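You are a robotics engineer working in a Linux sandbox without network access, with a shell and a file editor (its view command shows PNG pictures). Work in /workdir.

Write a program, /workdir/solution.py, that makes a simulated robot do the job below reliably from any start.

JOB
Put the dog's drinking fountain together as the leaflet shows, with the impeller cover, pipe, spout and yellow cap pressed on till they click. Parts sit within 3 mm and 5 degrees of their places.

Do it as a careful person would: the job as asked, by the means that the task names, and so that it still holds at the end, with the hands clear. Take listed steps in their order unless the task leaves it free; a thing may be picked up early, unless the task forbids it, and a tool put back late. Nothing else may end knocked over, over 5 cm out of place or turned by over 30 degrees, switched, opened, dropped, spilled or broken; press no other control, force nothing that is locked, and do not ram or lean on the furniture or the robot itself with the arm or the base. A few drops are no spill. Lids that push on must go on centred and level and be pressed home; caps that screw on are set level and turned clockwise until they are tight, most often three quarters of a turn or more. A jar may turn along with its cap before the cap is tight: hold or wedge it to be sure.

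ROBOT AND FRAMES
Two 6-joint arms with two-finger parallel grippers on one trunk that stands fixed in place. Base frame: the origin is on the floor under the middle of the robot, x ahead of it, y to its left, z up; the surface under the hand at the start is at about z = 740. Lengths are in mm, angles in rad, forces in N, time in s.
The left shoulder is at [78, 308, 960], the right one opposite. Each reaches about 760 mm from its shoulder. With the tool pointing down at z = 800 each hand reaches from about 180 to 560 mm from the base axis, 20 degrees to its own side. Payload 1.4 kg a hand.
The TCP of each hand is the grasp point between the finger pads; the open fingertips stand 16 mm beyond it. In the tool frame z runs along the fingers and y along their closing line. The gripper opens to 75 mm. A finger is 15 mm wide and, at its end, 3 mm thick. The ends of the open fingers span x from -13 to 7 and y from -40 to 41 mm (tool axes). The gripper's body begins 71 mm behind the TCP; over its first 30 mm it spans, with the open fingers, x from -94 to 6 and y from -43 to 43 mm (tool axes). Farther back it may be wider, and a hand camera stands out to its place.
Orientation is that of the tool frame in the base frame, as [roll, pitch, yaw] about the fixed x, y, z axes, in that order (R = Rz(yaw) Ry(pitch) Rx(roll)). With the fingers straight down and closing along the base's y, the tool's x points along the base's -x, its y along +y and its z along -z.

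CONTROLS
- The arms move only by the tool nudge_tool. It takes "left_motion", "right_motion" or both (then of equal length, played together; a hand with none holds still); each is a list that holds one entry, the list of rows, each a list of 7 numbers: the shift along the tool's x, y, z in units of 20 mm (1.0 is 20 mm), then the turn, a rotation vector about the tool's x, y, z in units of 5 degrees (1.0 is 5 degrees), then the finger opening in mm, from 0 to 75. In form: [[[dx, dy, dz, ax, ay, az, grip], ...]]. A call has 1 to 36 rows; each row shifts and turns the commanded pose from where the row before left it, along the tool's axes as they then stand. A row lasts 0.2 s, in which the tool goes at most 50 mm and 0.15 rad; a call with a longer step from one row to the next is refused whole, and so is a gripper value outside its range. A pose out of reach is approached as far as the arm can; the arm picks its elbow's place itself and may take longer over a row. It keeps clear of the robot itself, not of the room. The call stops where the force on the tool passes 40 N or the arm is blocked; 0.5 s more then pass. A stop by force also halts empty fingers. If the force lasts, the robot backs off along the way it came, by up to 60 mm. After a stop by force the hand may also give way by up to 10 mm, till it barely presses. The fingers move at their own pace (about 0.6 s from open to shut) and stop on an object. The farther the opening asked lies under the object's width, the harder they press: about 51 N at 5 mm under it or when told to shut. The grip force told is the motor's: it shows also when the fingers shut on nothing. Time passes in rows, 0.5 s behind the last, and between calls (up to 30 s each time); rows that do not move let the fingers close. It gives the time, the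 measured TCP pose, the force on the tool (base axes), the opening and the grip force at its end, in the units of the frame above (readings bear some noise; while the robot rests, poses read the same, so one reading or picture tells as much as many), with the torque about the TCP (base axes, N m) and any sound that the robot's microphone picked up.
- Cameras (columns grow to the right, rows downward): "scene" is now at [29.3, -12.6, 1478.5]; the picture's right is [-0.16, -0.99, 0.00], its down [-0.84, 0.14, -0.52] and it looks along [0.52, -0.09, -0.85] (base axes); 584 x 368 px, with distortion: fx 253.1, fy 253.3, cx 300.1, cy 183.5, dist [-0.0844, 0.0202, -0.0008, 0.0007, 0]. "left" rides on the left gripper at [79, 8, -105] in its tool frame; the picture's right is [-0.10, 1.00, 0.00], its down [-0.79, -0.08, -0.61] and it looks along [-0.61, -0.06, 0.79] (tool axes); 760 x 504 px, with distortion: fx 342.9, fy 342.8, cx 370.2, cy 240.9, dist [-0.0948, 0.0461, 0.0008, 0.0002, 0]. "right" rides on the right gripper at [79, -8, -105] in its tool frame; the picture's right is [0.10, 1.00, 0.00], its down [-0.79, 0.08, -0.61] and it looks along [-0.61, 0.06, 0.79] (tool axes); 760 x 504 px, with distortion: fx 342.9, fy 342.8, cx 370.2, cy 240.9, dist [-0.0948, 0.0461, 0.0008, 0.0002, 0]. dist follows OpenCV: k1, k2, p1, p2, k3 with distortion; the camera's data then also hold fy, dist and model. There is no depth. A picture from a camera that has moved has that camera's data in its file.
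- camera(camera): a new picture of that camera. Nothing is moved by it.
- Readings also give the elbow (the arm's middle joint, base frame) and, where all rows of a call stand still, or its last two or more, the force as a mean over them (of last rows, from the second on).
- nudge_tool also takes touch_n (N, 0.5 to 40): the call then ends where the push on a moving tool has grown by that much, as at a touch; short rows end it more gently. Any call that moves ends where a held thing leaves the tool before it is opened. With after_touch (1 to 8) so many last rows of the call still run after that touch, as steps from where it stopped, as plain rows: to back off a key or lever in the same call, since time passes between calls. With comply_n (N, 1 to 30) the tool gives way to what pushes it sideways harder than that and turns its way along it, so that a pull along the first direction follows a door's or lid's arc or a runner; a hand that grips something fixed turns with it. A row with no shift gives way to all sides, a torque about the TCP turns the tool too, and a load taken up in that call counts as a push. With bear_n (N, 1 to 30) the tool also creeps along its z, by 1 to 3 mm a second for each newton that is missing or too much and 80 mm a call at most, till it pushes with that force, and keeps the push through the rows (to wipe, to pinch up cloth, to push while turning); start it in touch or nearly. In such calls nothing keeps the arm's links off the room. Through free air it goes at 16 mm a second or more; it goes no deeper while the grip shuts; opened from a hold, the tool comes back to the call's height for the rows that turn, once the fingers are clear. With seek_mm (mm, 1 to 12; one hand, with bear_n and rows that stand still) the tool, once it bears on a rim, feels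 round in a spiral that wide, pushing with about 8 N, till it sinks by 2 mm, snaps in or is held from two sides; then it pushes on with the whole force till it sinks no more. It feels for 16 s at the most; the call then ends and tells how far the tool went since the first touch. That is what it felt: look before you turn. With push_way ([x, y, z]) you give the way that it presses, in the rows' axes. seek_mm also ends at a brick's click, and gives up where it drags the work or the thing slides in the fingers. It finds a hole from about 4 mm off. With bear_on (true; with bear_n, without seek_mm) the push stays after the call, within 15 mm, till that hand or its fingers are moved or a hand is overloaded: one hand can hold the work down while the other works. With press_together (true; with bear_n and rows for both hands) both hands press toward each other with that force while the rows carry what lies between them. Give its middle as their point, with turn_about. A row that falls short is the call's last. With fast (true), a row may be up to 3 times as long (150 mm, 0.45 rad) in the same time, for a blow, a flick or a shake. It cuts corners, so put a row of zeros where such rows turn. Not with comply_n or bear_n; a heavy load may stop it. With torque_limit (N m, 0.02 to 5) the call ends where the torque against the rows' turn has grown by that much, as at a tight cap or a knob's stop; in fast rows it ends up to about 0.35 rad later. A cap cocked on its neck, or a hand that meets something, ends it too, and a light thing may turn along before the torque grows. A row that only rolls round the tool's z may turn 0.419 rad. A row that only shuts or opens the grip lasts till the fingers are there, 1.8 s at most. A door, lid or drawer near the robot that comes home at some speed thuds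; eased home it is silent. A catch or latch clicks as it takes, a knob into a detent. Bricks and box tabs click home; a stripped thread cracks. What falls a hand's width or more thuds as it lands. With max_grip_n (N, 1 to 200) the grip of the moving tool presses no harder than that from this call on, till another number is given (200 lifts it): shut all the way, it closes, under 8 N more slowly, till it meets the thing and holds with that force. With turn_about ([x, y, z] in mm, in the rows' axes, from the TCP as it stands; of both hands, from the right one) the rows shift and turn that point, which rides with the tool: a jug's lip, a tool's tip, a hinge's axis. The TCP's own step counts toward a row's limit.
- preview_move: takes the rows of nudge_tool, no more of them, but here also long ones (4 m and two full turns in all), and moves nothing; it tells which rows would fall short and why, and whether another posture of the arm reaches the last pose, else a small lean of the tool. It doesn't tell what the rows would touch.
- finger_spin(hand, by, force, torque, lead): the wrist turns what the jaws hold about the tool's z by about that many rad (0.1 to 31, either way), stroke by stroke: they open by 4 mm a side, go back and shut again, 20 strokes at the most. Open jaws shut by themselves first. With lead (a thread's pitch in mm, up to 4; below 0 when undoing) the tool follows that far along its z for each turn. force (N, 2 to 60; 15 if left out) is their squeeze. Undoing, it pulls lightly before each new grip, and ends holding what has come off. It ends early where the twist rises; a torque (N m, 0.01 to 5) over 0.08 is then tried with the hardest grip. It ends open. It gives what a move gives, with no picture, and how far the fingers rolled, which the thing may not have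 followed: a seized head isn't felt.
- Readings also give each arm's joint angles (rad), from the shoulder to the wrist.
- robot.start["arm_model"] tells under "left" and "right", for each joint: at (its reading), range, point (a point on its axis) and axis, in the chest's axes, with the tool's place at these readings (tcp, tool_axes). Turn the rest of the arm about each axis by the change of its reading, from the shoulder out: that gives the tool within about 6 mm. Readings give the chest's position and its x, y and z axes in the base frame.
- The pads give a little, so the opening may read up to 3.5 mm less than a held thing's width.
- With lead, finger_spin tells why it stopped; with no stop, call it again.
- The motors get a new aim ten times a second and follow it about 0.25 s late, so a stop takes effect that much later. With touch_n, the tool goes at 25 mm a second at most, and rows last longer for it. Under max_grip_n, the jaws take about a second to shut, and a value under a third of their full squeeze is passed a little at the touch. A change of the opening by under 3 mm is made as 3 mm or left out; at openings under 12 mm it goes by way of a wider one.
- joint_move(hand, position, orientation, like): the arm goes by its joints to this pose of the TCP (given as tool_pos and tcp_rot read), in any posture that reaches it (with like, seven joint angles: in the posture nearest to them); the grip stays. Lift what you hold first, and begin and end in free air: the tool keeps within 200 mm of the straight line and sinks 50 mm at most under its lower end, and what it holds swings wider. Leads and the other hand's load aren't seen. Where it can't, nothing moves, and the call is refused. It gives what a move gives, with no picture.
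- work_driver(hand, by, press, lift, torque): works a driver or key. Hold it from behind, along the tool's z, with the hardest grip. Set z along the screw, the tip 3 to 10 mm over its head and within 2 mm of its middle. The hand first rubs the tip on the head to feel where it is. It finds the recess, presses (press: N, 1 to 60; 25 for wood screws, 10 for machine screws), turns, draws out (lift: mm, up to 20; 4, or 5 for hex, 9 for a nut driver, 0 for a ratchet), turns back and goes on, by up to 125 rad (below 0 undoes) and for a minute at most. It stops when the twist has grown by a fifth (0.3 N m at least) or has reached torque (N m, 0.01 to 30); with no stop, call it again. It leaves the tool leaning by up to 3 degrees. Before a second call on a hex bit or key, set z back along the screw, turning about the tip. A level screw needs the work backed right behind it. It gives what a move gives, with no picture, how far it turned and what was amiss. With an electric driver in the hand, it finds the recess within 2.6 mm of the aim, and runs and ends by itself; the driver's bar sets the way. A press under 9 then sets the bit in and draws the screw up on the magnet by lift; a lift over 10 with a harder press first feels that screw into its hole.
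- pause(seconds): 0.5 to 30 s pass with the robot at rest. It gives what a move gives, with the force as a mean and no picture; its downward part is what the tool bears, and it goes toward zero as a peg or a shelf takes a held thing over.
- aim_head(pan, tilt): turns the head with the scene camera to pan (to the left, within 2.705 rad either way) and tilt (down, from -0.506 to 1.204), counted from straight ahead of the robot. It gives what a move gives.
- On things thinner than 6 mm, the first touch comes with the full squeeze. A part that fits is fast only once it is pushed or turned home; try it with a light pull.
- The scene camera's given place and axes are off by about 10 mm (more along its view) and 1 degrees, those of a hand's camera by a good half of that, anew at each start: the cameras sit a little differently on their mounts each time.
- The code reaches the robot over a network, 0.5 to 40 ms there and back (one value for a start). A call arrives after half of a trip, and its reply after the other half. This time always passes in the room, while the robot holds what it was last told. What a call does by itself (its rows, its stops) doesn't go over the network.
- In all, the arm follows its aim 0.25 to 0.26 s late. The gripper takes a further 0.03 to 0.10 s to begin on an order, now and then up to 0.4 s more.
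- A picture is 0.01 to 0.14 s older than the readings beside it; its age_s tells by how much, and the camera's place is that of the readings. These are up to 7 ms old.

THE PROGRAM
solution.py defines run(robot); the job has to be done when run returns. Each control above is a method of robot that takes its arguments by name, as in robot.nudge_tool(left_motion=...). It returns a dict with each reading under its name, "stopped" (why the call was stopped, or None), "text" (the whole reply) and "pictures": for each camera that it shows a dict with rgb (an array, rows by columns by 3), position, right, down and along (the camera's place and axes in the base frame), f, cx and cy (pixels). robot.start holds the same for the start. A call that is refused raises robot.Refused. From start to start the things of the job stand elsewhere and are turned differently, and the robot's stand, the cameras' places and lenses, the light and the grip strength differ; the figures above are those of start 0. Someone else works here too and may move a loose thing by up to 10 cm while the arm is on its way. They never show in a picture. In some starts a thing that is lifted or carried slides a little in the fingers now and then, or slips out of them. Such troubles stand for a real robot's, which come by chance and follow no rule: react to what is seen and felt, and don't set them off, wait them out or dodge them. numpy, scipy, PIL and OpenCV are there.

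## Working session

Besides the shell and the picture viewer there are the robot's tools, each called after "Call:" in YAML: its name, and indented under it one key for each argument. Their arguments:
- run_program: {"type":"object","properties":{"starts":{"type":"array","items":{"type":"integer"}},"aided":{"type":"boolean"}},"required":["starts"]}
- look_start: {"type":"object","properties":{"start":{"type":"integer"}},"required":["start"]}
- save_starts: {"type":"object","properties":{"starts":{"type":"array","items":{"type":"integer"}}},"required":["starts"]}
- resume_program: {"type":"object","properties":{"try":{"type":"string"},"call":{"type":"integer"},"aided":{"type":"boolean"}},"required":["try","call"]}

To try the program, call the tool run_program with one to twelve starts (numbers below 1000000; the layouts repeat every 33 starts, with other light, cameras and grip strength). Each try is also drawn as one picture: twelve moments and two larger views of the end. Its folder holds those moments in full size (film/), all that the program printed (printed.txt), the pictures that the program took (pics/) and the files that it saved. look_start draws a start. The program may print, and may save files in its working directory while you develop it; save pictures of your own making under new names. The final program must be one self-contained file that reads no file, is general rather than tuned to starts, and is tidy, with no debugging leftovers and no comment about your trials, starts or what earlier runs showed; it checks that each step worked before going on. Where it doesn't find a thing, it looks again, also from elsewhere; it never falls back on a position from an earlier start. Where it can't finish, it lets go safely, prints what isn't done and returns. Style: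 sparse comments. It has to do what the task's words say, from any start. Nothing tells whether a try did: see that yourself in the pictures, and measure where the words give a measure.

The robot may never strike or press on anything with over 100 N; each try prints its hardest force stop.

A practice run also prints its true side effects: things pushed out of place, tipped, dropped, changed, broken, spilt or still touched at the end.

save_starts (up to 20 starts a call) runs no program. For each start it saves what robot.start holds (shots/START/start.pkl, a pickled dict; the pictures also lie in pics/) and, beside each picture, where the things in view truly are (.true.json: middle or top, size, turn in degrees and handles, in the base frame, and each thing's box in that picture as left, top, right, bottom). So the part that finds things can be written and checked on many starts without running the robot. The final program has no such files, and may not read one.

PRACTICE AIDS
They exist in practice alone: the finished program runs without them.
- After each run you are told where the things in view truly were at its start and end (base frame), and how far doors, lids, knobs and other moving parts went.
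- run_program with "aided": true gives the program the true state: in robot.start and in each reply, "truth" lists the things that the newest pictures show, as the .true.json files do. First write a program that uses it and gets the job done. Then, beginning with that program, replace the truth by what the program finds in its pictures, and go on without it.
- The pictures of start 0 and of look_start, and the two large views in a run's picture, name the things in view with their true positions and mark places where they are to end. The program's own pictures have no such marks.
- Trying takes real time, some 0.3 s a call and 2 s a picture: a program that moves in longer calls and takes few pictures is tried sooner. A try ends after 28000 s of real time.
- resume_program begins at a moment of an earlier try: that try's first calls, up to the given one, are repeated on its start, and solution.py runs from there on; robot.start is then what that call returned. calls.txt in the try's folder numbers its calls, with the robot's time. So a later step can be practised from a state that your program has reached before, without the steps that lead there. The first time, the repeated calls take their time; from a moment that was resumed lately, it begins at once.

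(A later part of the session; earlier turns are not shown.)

View /workdir/out/scenes0.png

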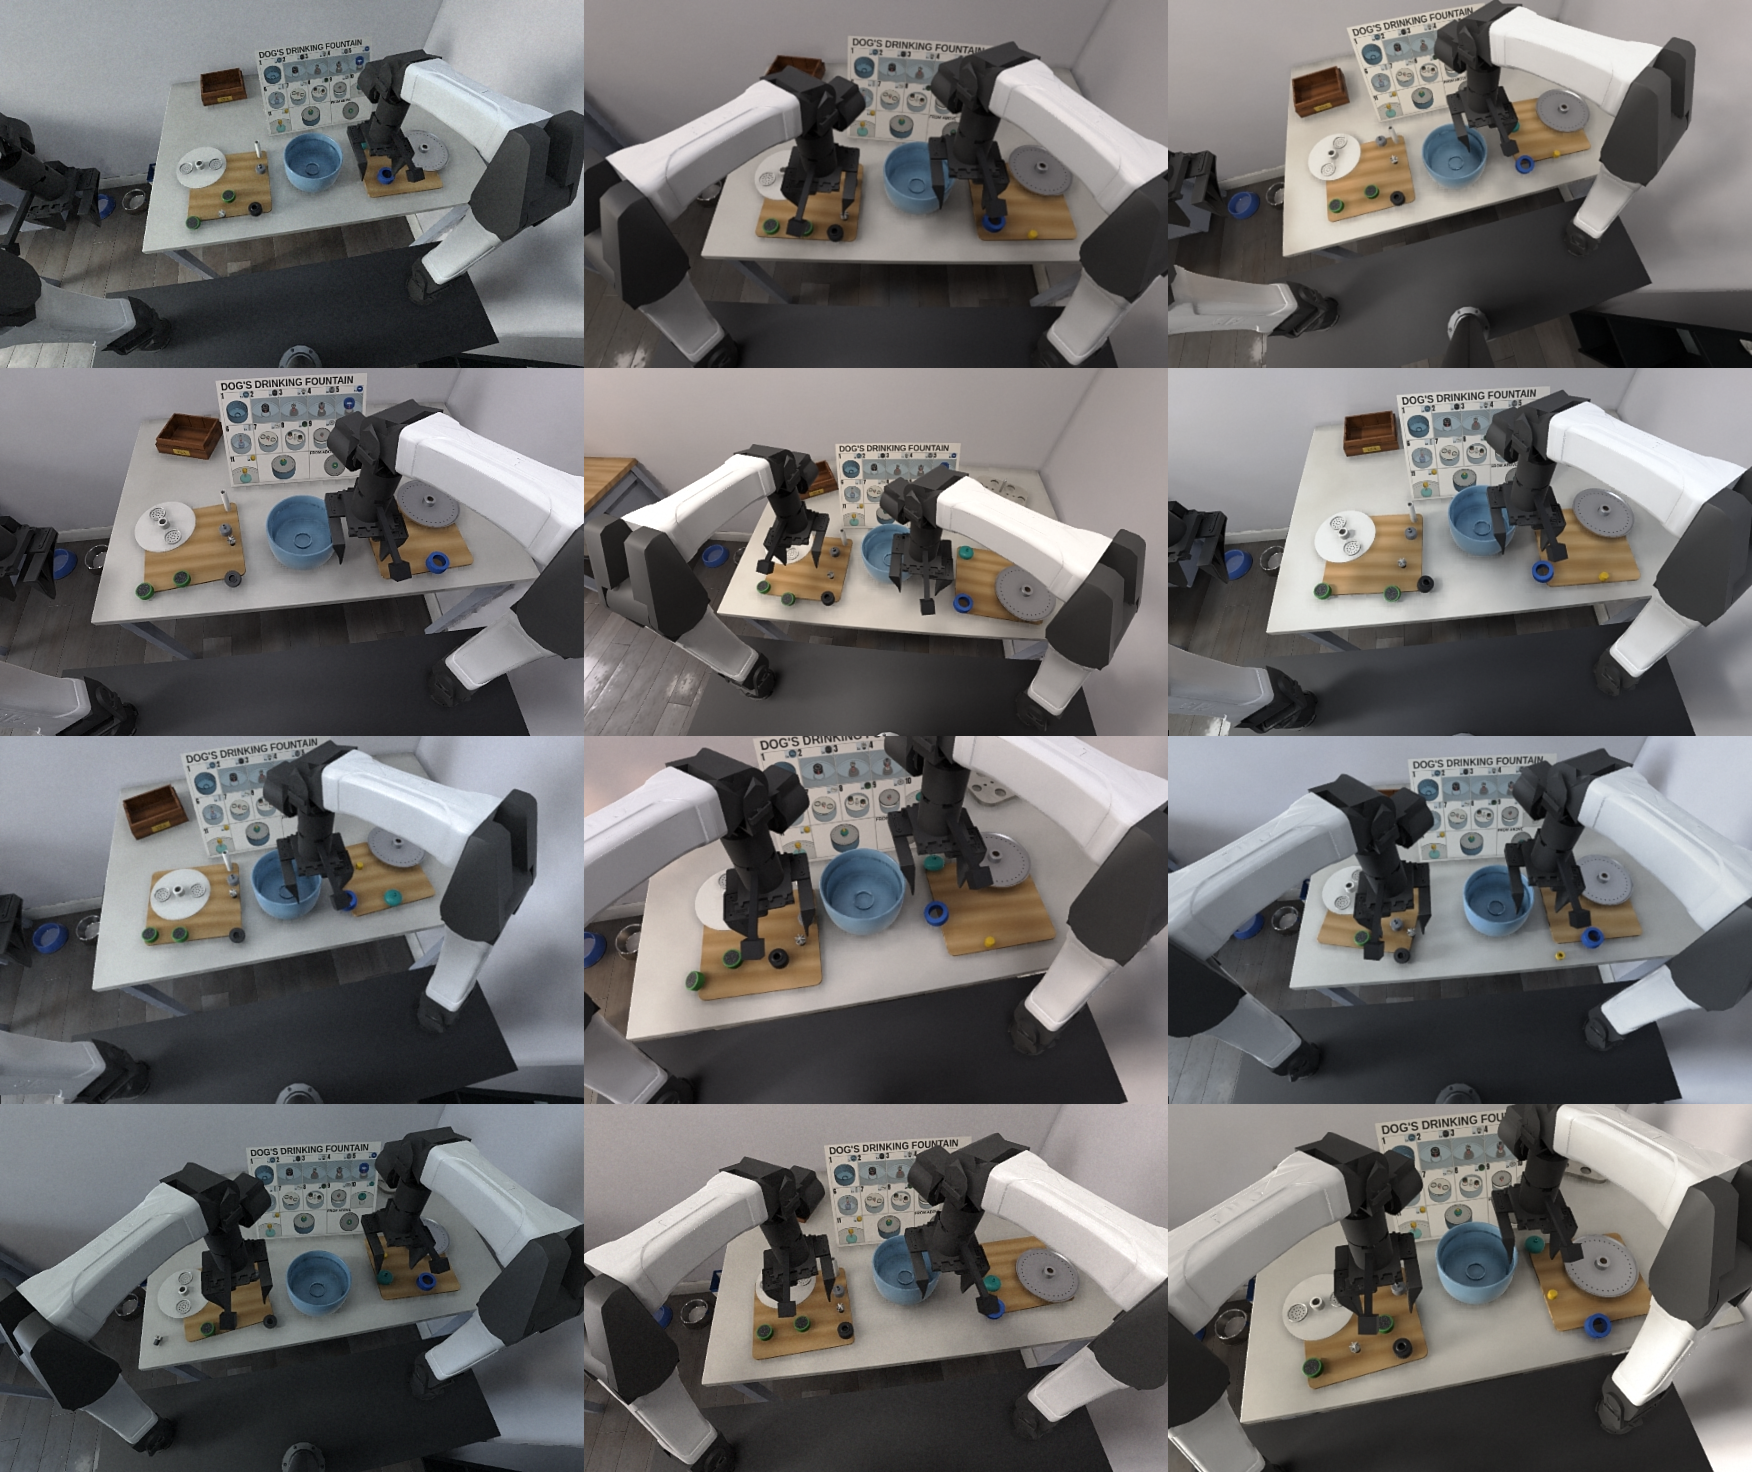

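```bash
cd /workdir; cat > solution.py <<'E'
import numpy as np, pickle
from scipy.spatial.transform import Rotation as Rot

def pose(r,h):
    return np.array(r[h+'_tool_pos'],float), Rot.from_euler('xyz',r[h+'_tcp_rot']).as_matrix()

def rows_to(p0,R0,p1,R1,grip,step=40,astep=0.13,nmin=1):
    rv=Rot.from_matrix(R0.T@R1).as_rotvec()
    n=int(max(nmin,np.ceil(np.linalg.norm(p1-p0)/step),np.ceil(np.linalg.norm(rv)/astep)))
    rows=[];R=R0
    for i in range(n):
        d=R.T@(p1-p0)/n
        rows.append([*(d/20),*(rv/n/np.radians(5)),grip])
        R=R@Rot.from_rotvec(rv/n).as_matrix()
    return [[float(x) for x in r] for r in rows]

DOWN=np.diag([-1.,1,-1])
def run(robot):
    r=robot.start
    print([t for t in r['truth']] if 'truth' in r else None)
    h='right'
    def go(h,p1,R1,g=75):
        nonlocal r
        p,R=pose(r,h)
        r=robot.nudge_tool(**{h+'_motion':[rows_to(p,R,np.array(p1,float),R1,g)]})
        print(r['text']); print(list(r.keys()), list(r.get('pictures',{}).keys()))
    go('right',[400,-100,1000],Rot.from_euler('y',-0.5).as_matrix()@DOWN)
    c=robot.camera(camera='right'); print(c['text'], list(c.keys()))
    go('right',[520,-100,960],Rot.from_euler('y',-0.3).as_matrix()@DOWN)
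    c=robot.camera(camera='right')
    go('right',[560,-100,900],Rot.from_euler('y',-0.9).as_matrix()@DOWN)
    c=robot.camera(camera='right')
    go('right',[560,-100,980],Rot.from_euler('y',-0.9).as_matrix()@DOWN)
    c=robot.camera(camera='right')
    for i in range(3):
        r=robot.nudge_tool(right_motion=[[[0,0,0,0,0,0,75]]]); print(r['right_tool_pos'],r['right_tcp_rot'],r['time_s'])
E
```

```text
(no output)
```

Call:
run_program:
  starts: [0]
  aided: true

```text
start 0: the program ran to its end; ended at 8 s after 11 calls; force stops 0; side effects: none; picture: runs/004_start0/film.png
truly, at the start (base frame, mm): fountain basin middle [507.0, -131.0, 786.0], turned 164.0 degrees; pump motor middle [378.0, 74.0, 763.0], turned 5.0 degrees; pump impeller middle [376.0, 177.0, 763.0], turned 167.0 degrees; foam ring middle [434.0, -373.0, 761.0], turned -26.0 degrees; filter plate middle [579.0, 255.0, 761.0], turned -89.0 degrees; carbon filter middle [365.0, 269.0, 755.0], turned -129.0 degrees; carbon filter middle [440.0, 157.0, 758.0], turned -91.0 degrees; drinking dish middle [525.0, -552.0, 762.0], turned -17.0 degrees; impeller cover middle [530.0, 45.0, 764.0], turned -91.0 degrees; riser pipe middle [595.0, 45.0, 788.0], turned -91.0 degrees; dome spout middle [587.0, -329.0, 763.0], turned -91.0 degrees; drying board middle [491.0, -433.0, 744.0], turned -91.0 degrees; drying board middle [497.0, 156.0, 744.0], turned -91.0 degrees
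truly, at the end (base frame, mm): fountain basin middle [507.0, -131.0, 786.0], turned 164.0 degrees; pump motor middle [378.0, 74.0, 763.0], turned 5.0 degrees; pump impeller middle [376.0, 177.0, 763.0], turned 167.0 degrees; foam ring middle [434.0, -373.0, 761.0], turned -26.0 degrees; filter plate middle [579.0, 255.0, 761.0], turned -89.0 degrees; carbon filter middle [365.0, 269.0, 755.0], turned -129.0 degrees; carbon filter middle [440.0, 157.0, 758.0], turned -91.0 degrees; drinking dish middle [525.0, -552.0, 762.0], turned -17.0 degrees; impeller cover middle [530.0, 45.0, 764.0], turned -91.0 degrees; riser pipe middle [595.0, 45.0, 788.0], turned -91.0 degrees; dome spout middle [587.0, -329.0, 763.0], turned -91.0 degrees; spout cap middle [554.0, -402.0, 757.0], turned 168.0 degrees; leaflet middle [799.0, -200.0, 873.0], turned -85.0 degrees; drying board middle [497.0, 156.0, 744.0], turned -91.0 degrees; drying board middle [491.0, -433.0, 744.0], turned -91.0 degrees
t_wrist_torque: [0.0, -0.02, -0.02]
left_width: 75.0
left_finger_force: 0.0
left_joint angles: [-0.431, 0.096, 0.0, 1.684, 1.353, 1.59, -0.424]
left_elbow: [100.9, 319.1, 1223.2]
right_tool_pos: [561.2, -99.7, 900.5]
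right_tcp_rot: [3.126, 0.897, 3.13]
right_ft_force: [4.7, 2.5, 0.0]
right_wrist_torque: [0.07, 0.05, 0.02]
right_width: 75.0
right_finger_force: 0.0
right_joint angles: [0.463, 0.55, 0.0, 1.658, 0.089, 1.922, 0.309]
right_elbow: [200.9, -229.9, 1185.0]
right joints allow a turn about the tool's z of: [1.745, -2.443]
chest position: [0.1, -0.0, 959.9]
chest axes: [[1.0, 0.0, 0.0], [0.0, 1.0, 0.0], [0.0, 0.0, 1.0]]
head pan, tilt: [-0.166, 1.019]
['stopped', 'text', 'time_s', 'left_tool_pos', 'left_tcp_rot', 'left_ft_force', 'left_wrist_torque', 'left_width', 'left_finger_force', 'left_joint angles', 'left_elbow', 'right_tool_pos', 'right_tcp_rot', 'right_ft_force', 'right_wrist_torque', 'right_width', 'right_finger_force', 'right_joint angles', 'right_elbow', "right joints allow a turn about the tool's z of", 'chest position', 'chest axes', 'head pan, tilt', 'truth', 'pictures'] []
time_s: 5.8
left_tool_pos: [286.3, 427.8, 990.0]
left_tcp_rot: [3.121, -0.002, -3.133]
left_ft_force: [0.2, -0.3, 0.3]
left_wrist_torque: [-0.02, 0.01, 0.01]
left_width: 75.0
left_finger_force: 0.0
left_joint angles: [-0.431, 0.096, 0.0, 1.684, 1.353, 1.59, -0.424]
left_elbow: [100.9, 319.1, 1223.2]
right_tool_pos: [558.3, -100.5, 978.1]
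right_tcp_rot: [-3.138, 0.897, -3.14]
right_ft_force: [0.3, -0.5, -2.2]
right_wrist_torque: [0.04, -0.04, 0.04]
right_width: 75.0
right_finger_force: 0.1
right_joint angles: [0.468, 0.463, 0.0, 1.47, 0.368, 1.934, 0.305]
right_elbow: [183.0, -238.1, 1196.0]
right joints allow a turn about the tool's z of: [1.745, -2.443]
chest position: [0.1, -0.0, 959.9]
chest axes: [[1.0, 0.0, 0.0], [0.0, 1.0, 0.0], [0.0, 0.0, 1.0]]
head pan, tilt: [-0.166, 1.019]
['stopped', 'text', 'time_s', 'left_tool_pos', 'left_tcp_rot', 'left_ft_force', 'left_wrist_torque', 'left_width', 'left_finger_force', 'left_joint angles', 'left_elbow', 'right_tool_pos', 'right_tcp_rot', 'right_ft_force', 'right_wrist_torque', 'right_width', 'right_finger_force', 'right_joint angles', 'right_elbow', "right joints allow a turn about the tool's z of", 'chest position', 'chest axes', 'head pan, tilt', 'truth', 'pictures'] []
[558.4, -100.6, 977.6] [-3.138, 0.895, -3.14] 6.5
[558.4, -100.6, 977.7] [-3.138, 0.897, -3.14] 7.3
[558.4, -100.6, 977.7] [-3.138, 0.897, -3.14] 8.0
```

```bash
cd /workdir; ls -R runs/004_start0 | head -60; cat runs/004_start0/calls.txt | cut -c1-300; cat runs/004_start0/printed.txt | cut -c1-1500 | head -120
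```

```text
runs/004_start0:
calls.txt
film
film.png
pics
printed.txt
solution.py

runs/004_start0/film:
00_0s.png
01_0s.png
02_0s.png
03_6s.png
04_6s.png
05_6s.png
06_6s.png
07_6s.png
08_6s.png
09_8s.png
10_8s.png
11_8s.png

runs/004_start0/pics:
000_left.json
000_left.png
000_right.json
000_right.png
000_scene.json
000_scene.png
002_right.json
002_right.png
004_right.json
004_right.png
006_right.json
006_right.png
009_right.json
009_right.png
1 1.6 s nudge_tool
2 1.6 s camera
3 3.3 s nudge_tool
4 3.3 s camera
5 4.9 s nudge_tool
6 4.9 s camera
7 5.8 s nudge_tool
8 5.8 s camera
9 6.5 s nudge_tool
10 7.3 s nudge_tool
11 8.0 s nudge_tool
[{'name': 'fountain basin', 'centre': [507.0, -131.0, 786.0], 'size': [192.0, 192.0, 92.0], 'yaw': 164.0, 'tilt': 0, 'foot_top_z': [740.0, 832.0]}, {'name': 'pump motor', 'centre': [378.0, 74.0, 763.0], 'size': [42.0, 42.0, 28.0], 'yaw': 5.0, 'tilt': 0, 'foot_top_z': [749.0, 777.0]}, {'name': 'pump impeller', 'centre': [376.0, 177.0, 763.0], 'size': [22.0, 22.0, 29.0], 'yaw': 167.0, 'tilt': 0, 'foot_top_z': [749.0, 778.0]}, {'name': 'foam ring', 'centre': [434.0, -373.0, 761.0], 'size': [56.0, 56.0, 24.0], 'yaw': -26.0, 'tilt': 0, 'foot_top_z': [749.0, 773.0]}, {'name': 'filter plate', 'centre': [579.0, 255.0, 761.0], 'size': [178.0, 178.0, 24.0], 'yaw': -89.0, 'tilt': 0, 'foot_top_z': [749.0, 773.0]}, {'name': 'carbon filter', 'centre': [365.0, 269.0, 755.0], 'size': [42.0, 42.0, 18.0], 'yaw': -129.0, 'tilt': 21, 'foot_top_z': [736.0, 774.0]}, {'name': 'carbon filter', 'centre': [440.0, 157.0, 758.0], 'size': [42.0, 42.0, 18.0], 'yaw': -91.0, 'tilt': 0, 'foot_top_z': [749.0, 767.0]}, {'name': 'drinking dish', 'centre': [525.0, -552.0, 762.0], 'size': [194.0, 194.0, 26.0], 'yaw': -17.0, 'tilt': 0, 'foot_top_z': [749.0, 775.0]}, {'name': 'impeller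 cover', 'centre': [530.0, 45.0, 764.0], 'size': [34.0, 34.0, 31.0], 'yaw': -91.0, 'tilt': 0, 'foot_top_z': [749.0, 780.0]}, {'name': 'riser pipe', 'centre': [595.0, 45.0, 788.0], 'size': [18.0, 17.0, 77.0], 'yaw': -91.0, 'tilt': 0, 'foot_top_z': [749.0, 826.0]}, {'name': 'dome spout', 'centre': [587.0, -329.0, 763.0], 'size': [52.0, 
time_s: 1.6
left_tool_pos: [286.1, 428.1, 990.1]
left_tcp_rot: [3.121, -0.002, -3.133]
left_ft_force: [0.5, -0.4, -0.6]
left_wrist_torque: [-0.02, 0.01, 0.03]
left_width: 75.0
left_finger_force: 0.1
left_joint angles: [-0.433, 0.096, 0.0, 1.684, 1.353, 1.59, -0.424]
left_elbow: [100.9, 319.1, 1223.2]
right_tool_pos: [399.3, -100.8, 999.0]
right_tcp_rot: [3.136, 0.495, -3.141]
right_ft_force: [1.1, 0.8, 1.9]
right_wrist_torque: [0.01, 0.13, 0.01]
right_width: 75.0
right_finger_force: 0.0
right_joint angles: [0.586, 0.216, 0.0, 1.532, 0.967, 1.834, 0.529]
right_elbow: [124.1, -258.0, 1218.2]
right joints allow a turn about the tool's z of: [1.571, -2.618]
chest position: [0.1, -0.0, 959.9]
chest axes: [[1.0, 0.0, 0.0], [0.0, 1.0, 0.0], [0.0, 0.0, 1.0]]
head pan, tilt: [-0.166, 1.019]
['stopped', 'text', 'time_s', 'left_tool_pos', 'left_tcp_rot', 'left_ft_force', 'left_wrist_torque', 'left_width', 'left_finger_force', 'left_joint angles', 'left_elbow', 'right_tool_pos', 'right_tcp_rot', 'right_ft_force', 'right_wrist_torque', 'right_width', 'right_finger_force', 'right_joint angles', 'right_elbow', "right joints allow a turn about the tool's z of", 'chest position', 'chest axes', 'head pan, tilt', 'truth', 'pictures'] []
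taken ['stopped', 'text', 'taken', 'truth', 'pictures']
time_s: 3.3
left_tool_pos: [286.3, 427.8, 990.1]
left_tcp_rot: [3.121, -0.002, -3.133]
left_ft_force: [0.5, 0.6, -0.2]
left_wrist_torque: [0.03, 0.01, 0.03]
left_width: 75.0
left_finger_force: 0.0
left_joint angles: [-0.431, 0.096, 0.0, 1.684, 1.353, 1.59, -0.424]
left_elbow: [100.9, 319.1, 1223.2]
right_tool_pos: [520.8, -100.0, 958.7]
right_tcp_rot: [-3.129, 0.304, 3.14]
right_ft_force: [-1.4, 1.2, 0.9]
right_wrist_torque: [0.05, -0.04, -0.02]
right_width: 75.0
right_finger_force: 0.0
right_joint angles: [0.419, 1.066, 0.0, 0.274, 1.527, 1.703, 0.405]
right_elbow: [289.0, -197.9, 1087.9]
right joints allow a turn about the tool's z of: [1.571, 0.0]
chest position: [0.1, -0.0, 959.9]
chest axes: [[1.0, 0.0, 0.0], [0.0, 1.0, 0.0], [0.0, 0.0, 1.0]]
head pan, tilt: [-0.166, 1.019]
['stopped', 'text', 'time_s', 'left_tool_pos', 'left_tcp_rot', 'left_ft_force', 'left_wrist_torque', 'left_width', 'left_finger_force', 'left_joint angles', 'left_elbow', 'right_tool_pos', 'right_tcp_rot', 'right_ft_force', 'right_wrist_torque', 'right_width', 'right_finger_force', 'right_joint angles', 'right_elbow', "right joints allow a turn about the tool's z of", 'chest position', 'chest axes', 'head pan, tilt', 'truth', 'pictures'] []
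time_s: 4.9
left_tool_pos: [286.3, 427.8, 990.0]
left_tcp_rot: [3.121, -0.002, -3.135]
left_ft_force: [0.3, 0.1, 0.3]
left_wrist_torque: [0.0, -0.02, -0.02]
left_width: 75.0
left_finger_force: 0.0
left_joint angles: [-0.431, 0.096, 0.0, 1.684, 1.353, 1.59, -0.424]
left_elbow: [100.9, 319.1, 1223.2]
right_tool_pos: [561.2, -99.7, 900.5]
right_tcp_rot: [3.126, 0.897, 3.13]
right_ft_force: [4.7, 2.5, 0.0]
right_wrist_torque: [0.07, 0.05, 0.02]
right_width: 75.0
right_finger_force: 0.0
right_joint angles: [0.463, 0.55, 0.0, 1.658, 0.089, 1.922, 0.309]
right_elbow: [200.9, -229.9, 1185.0]
right joints allow a turn about the tool's z of: [1.745, -2.443]
chest position: [0.1, -0.0, 959.9]
chest axes: [[1.0, 0.0, 0.0], [0.0, 1.0, 0.0], [0.0, 0.0, 1.0]]
head pan, tilt: [-0.166, 1.019]
['stopped', 'text', 'time_s', 'left_tool_pos', 'left_tcp_rot', 'left_ft_force', 'left_wrist_torque', 'left_width', 'left_finger_force', 'left_joint angles', 'left_elbow', 'right_tool_pos', 'right_tcp_rot', 'right_ft_force', 'right_wrist_torque', 'right_width', 'right_finger_force', 'right_joint angles', 'right_elbow', "right joints allow a turn about the tool's z of", 'chest position', 'chest axes', 'head pan, tilt', 'truth', 'pictures'] []
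time_s: 5.8
left_tool_pos: [286.3, 427.8, 990.0]
left_tcp_rot: [3.121, -0.002, -3.133]
left_ft_force: [0.2, -0.3, 0.3]
left_wrist_torque: [-0.02, 0.01, 0.01]
left_width: 75.0
left_finger_force: 0.0
left_joint angles: [-0.431, 0.096, 0.0, 1.684, 1.353, 1.59, -0.424]
left_elbow: [100.9, 319.1, 1223.2]
right_tool_pos: [558.3, -100.5, 978.1]
right_tcp_rot: [-3.138, 0.897, -3.14]
right_ft_force: [0.3, -0.5, -2.2]
right_wrist_torque: [0.04, -0.04, 0.04]
right_width: 75.0
right_finger_force: 0.1
right_joint angles: [0.468, 0.463, 0.0, 1.47, 0.368, 1.934, 0.305]
right_elbow: [183.0, -238.1, 1196.0]
right joints allow a turn about the tool's z of: [1.745, -2.443]
chest position: [0.1, -0.0, 959.9]
chest axes: [[1.0, 0.0, 0.0], [0.0, 1.0, 0.0], [0.0, 0.0, 1.0]]
head pan, tilt: [-0.166, 1.019]
['stopped', 'text', 'time_s', 'left_tool_pos', 'left_tcp_rot', 'left_ft_force', 'left_wrist_torque', 'left_width', 'left_finger_force', 'left_joint angles', 'left_elbow', 'right_tool_pos', 'right_tcp_rot', 'right_ft_force', 'right_wrist_torque', 'right_width', 'right_finger_force', 'right_joint angles', 'right_elbow', "right joints allow a turn about the tool's z of", 'chest position', 'chest axes', 'head pan, tilt', 'truth', 'pictures'] []
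[558.4, -100.6, 977.6] [-3.138, 0.895, -3.14] 6.5
[558.4, -100.6, 977.7] [-3.138, 0.897, -3.14] 7.3
[558.4, -100.6, 977.7] [-3.138, 0.897, -3.14] 8.0
```

View /workdir/runs/004_start0/film.png

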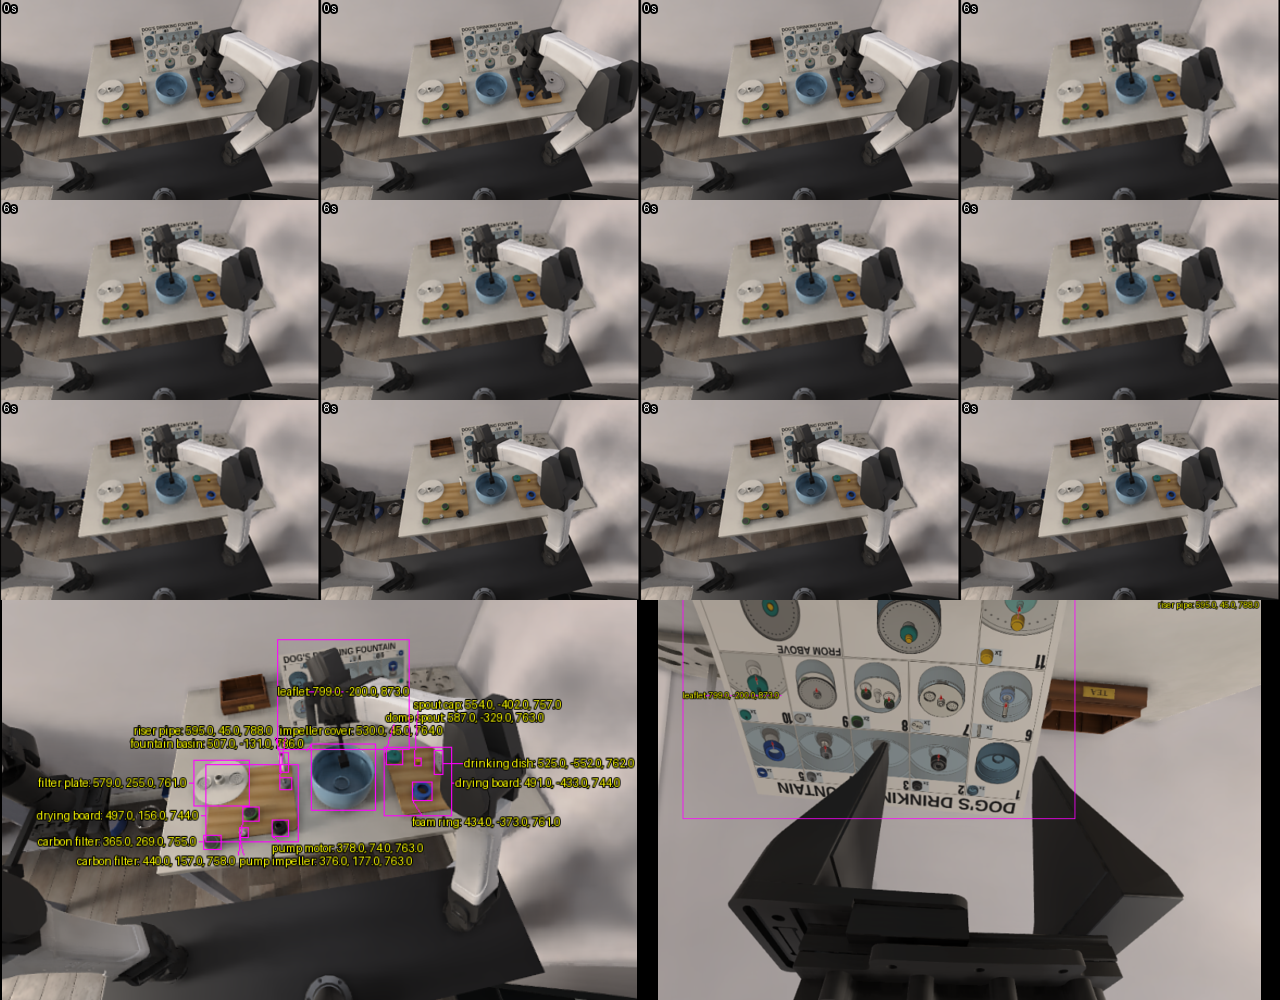

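```bash
cd /workdir; python3 - <<'E'
s=open('solution.py').read()
s=s[:s.index('def run')]+'''
def run(robot):
    r=robot.start
    def go(h,p1,R1,g=75):
        nonlocal r
        p,R=pose(r,h)
        r=robot.nudge_tool(**{h+'_motion':[rows_to(p,R,np.array(p1,float),R1,g)]})
        print(r[h+'_tool_pos'],r[h+'_tcp_rot'],r[h+'_joint angles'],r['stopped'])
    Ry=lambda a:Rot.from_euler('y',-a).as_matrix()@DOWN
    go('right',[500,-200,1000],Ry(0.9))
    for y in(-70,-200,-330):
        for x,z in((690,1010),(660,930),(640,870)):
            go('right',[x,y,z],Ry(1.0))
            c=robot.camera(camera='right')
        go('right',[600,y,1010],Ry(1.0))
'''
open('solution.py','w').write(s)
E
```

```text
(no output)
```

Call:
run_program:
  starts: [0]

```text
start 0: the program ran to its end; ended at 17 s after 22 calls; force stops 0; side effects: none; picture: runs/005_start0/film.png
truly, at the start (base frame, mm): fountain basin middle [507.0, -131.0, 786.0], turned 164.0 degrees; pump motor middle [378.0, 74.0, 763.0], turned 5.0 degrees; pump impeller middle [376.0, 177.0, 763.0], turned 167.0 degrees; foam ring middle [434.0, -373.0, 761.0], turned -26.0 degrees; filter plate middle [579.0, 255.0, 761.0], turned -89.0 degrees; carbon filter middle [365.0, 269.0, 755.0], turned -129.0 degrees; carbon filter middle [440.0, 157.0, 758.0], turned -91.0 degrees; drinking dish middle [525.0, -552.0, 762.0], turned -17.0 degrees; impeller cover middle [530.0, 45.0, 764.0], turned -91.0 degrees; riser pipe middle [595.0, 45.0, 788.0], turned -91.0 degrees; dome spout middle [587.0, -329.0, 763.0], turned -91.0 degrees; drying board middle [491.0, -433.0, 744.0], turned -91.0 degrees; drying board middle [497.0, 156.0, 744.0], turned -91.0 degrees
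truly, at the end (base frame, mm): fountain basin middle [507.0, -131.0, 786.0], turned 164.0 degrees; pump motor middle [378.0, 74.0, 763.0], turned 5.0 degrees; pump impeller middle [376.0, 177.0, 763.0], turned 167.0 degrees; foam ring middle [434.0, -373.0, 761.0], turned -26.0 degrees; filter plate middle [579.0, 255.0, 761.0], turned -89.0 degrees; carbon filter middle [365.0, 269.0, 755.0], turned -129.0 degrees; carbon filter middle [440.0, 157.0, 758.0], turned -91.0 degrees; drinking dish middle [525.0, -552.0, 762.0], turned -17.0 degrees; impeller cover middle [530.0, 45.0, 764.0], turned -91.0 degrees; riser pipe middle [595.0, 45.0, 788.0], turned -91.0 degrees; dome spout middle [587.0, -329.0, 763.0], turned -91.0 degrees; spout cap middle [554.0, -402.0, 757.0], turned 168.0 degrees; leaflet middle [799.0, -200.0, 873.0], turned -85.0 degrees; drying board middle [491.0, -433.0, 744.0], turned -91.0 degrees; drying board middle [497.0, 156.0, 744.0], turned -91.0 degrees
[500.8, -200.1, 1001.6] [3.126, 0.902, 3.131] [0.284, 0.094, 0.0, 1.864, 0.298, 1.785, 0.185] None
[677.1, -79.6, 1009.5] [-3.136, 0.998, -3.131] [0.414, 1.079, 0.0, 0.351, 0.754, 1.913, 0.229] None
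[658.9, -71.3, 921.0] [-3.122, 0.981, -3.126] [0.443, 0.901, 0.0, 1.028, 0.281, 1.941, 0.25] None
[640.3, -70.9, 869.1] [-3.14, 0.998, -3.142] [0.459, 0.873, 0.0, 1.304, 0.017, 1.955, 0.262] None
[598.1, -66.3, 1009.0] [3.136, 1.004, 3.138] [0.504, 0.602, 0.0, 1.203, 0.394, 1.988, 0.29] None
[686.4, -204.4, 1019.2] [3.126, 1.018, 3.119] [0.185, 0.773, 0.0, 0.901, 0.459, 1.731, 0.11] None
[662.3, -200.9, 924.5] [-3.138, 0.983, -3.135] [0.201, 0.716, 0.0, 1.354, 0.098, 1.735, 0.108] None
[640.9, -198.6, 873.1] [-3.131, 1.005, -3.133] [0.216, 0.709, 0.0, 1.602, -0.162, 1.756, 0.112] None
[600.8, -198.9, 1005.4] [-3.141, 0.997, -3.136] [0.232, 0.407, 0.0, 1.518, 0.232, 1.763, 0.126] None
[685.9, -329.5, 1018.7] [3.133, 1.012, 3.129] [-0.058, 0.728, 0.0, 0.981, 0.422, 1.524, -0.024] None
[659.9, -331.2, 920.7] [-3.14, 0.986, -3.14] [-0.065, 0.672, 0.0, 1.447, 0.037, 1.517, -0.037] None
[643.5, -329.5, 877.8] [-3.136, 1.012, -3.138] [-0.063, 0.672, 0.0, 1.655, -0.195, 1.52, -0.035] None
[599.2, -330.9, 1002.9] [-3.142, 0.991, 3.136] [-0.072, 0.363, 0.0, 1.59, 0.197, 1.517, -0.037] None
```

```bash
cd /workdir; python3 - <<'E'
from PIL import Image
import glob
fs=sorted(glob.glob('runs/005_start0/pics/*_right.png'))[1:]
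print(fs)
W=Image.new('RGB',(760*3,400*3))
for i,f in enumerate(fs):
    W.paste(Image.open(f).rotate(180).crop((0,104,760,504)),((i//3)*760,(i%3)*400))
W.save('out/leaf.png')
E
```

```text
['runs/005_start0/pics/003_right.png', 'runs/005_start0/pics/005_right.png', 'runs/005_start0/pics/008_right.png', 'runs/005_start0/pics/011_right.png', 'runs/005_start0/pics/013_right.png', 'runs/005_start0/pics/015_right.png', 'runs/005_start0/pics/019_right.png', 'runs/005_start0/pics/021_right.png', 'runs/005_start0/pics/023_right.png']
```

View /workdir/out/leaf.png

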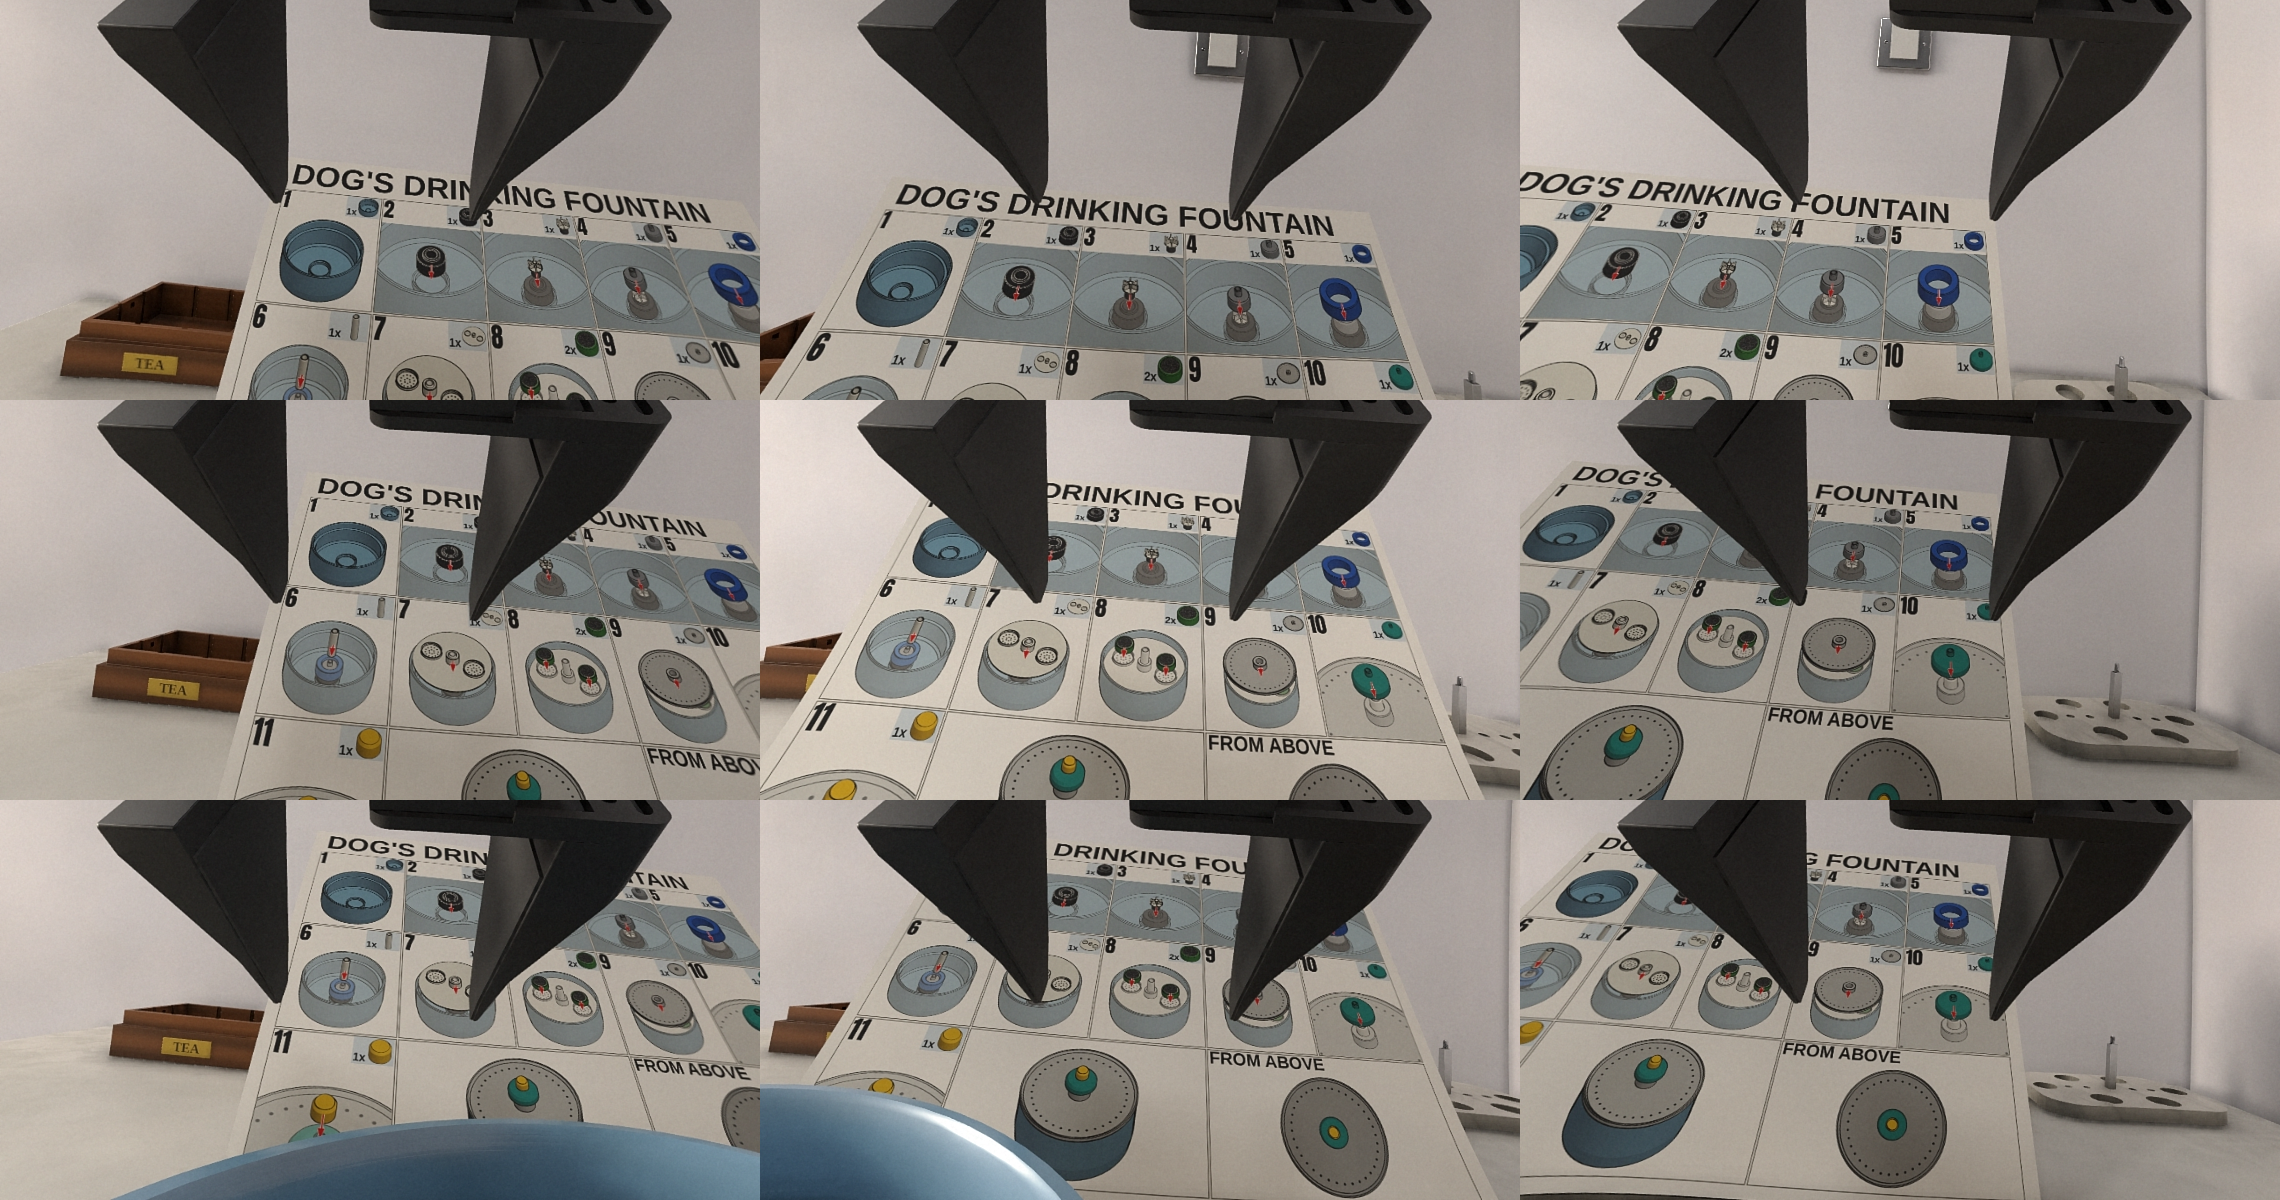

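```bash
cd /workdir; python3 - <<'E'
from PIL import Image
import glob
I=Image.open('out/leaf.png')
W=Image.new('RGB',(1900,1300))
W.paste(I.crop((930,215,1400,360)).resize((1880,580),Image.LANCZOS),(0,0))
W.paste(I.crop((850,585,1450,750)).resize((1800,495),Image.LANCZOS),(0,580))
W.paste(I.crop((1000,1040,1400,1200)).resize((560,224),Image.LANCZOS),(0,1075))
W.save('out/leaf2.png')
E
```

```text
(no output)
```

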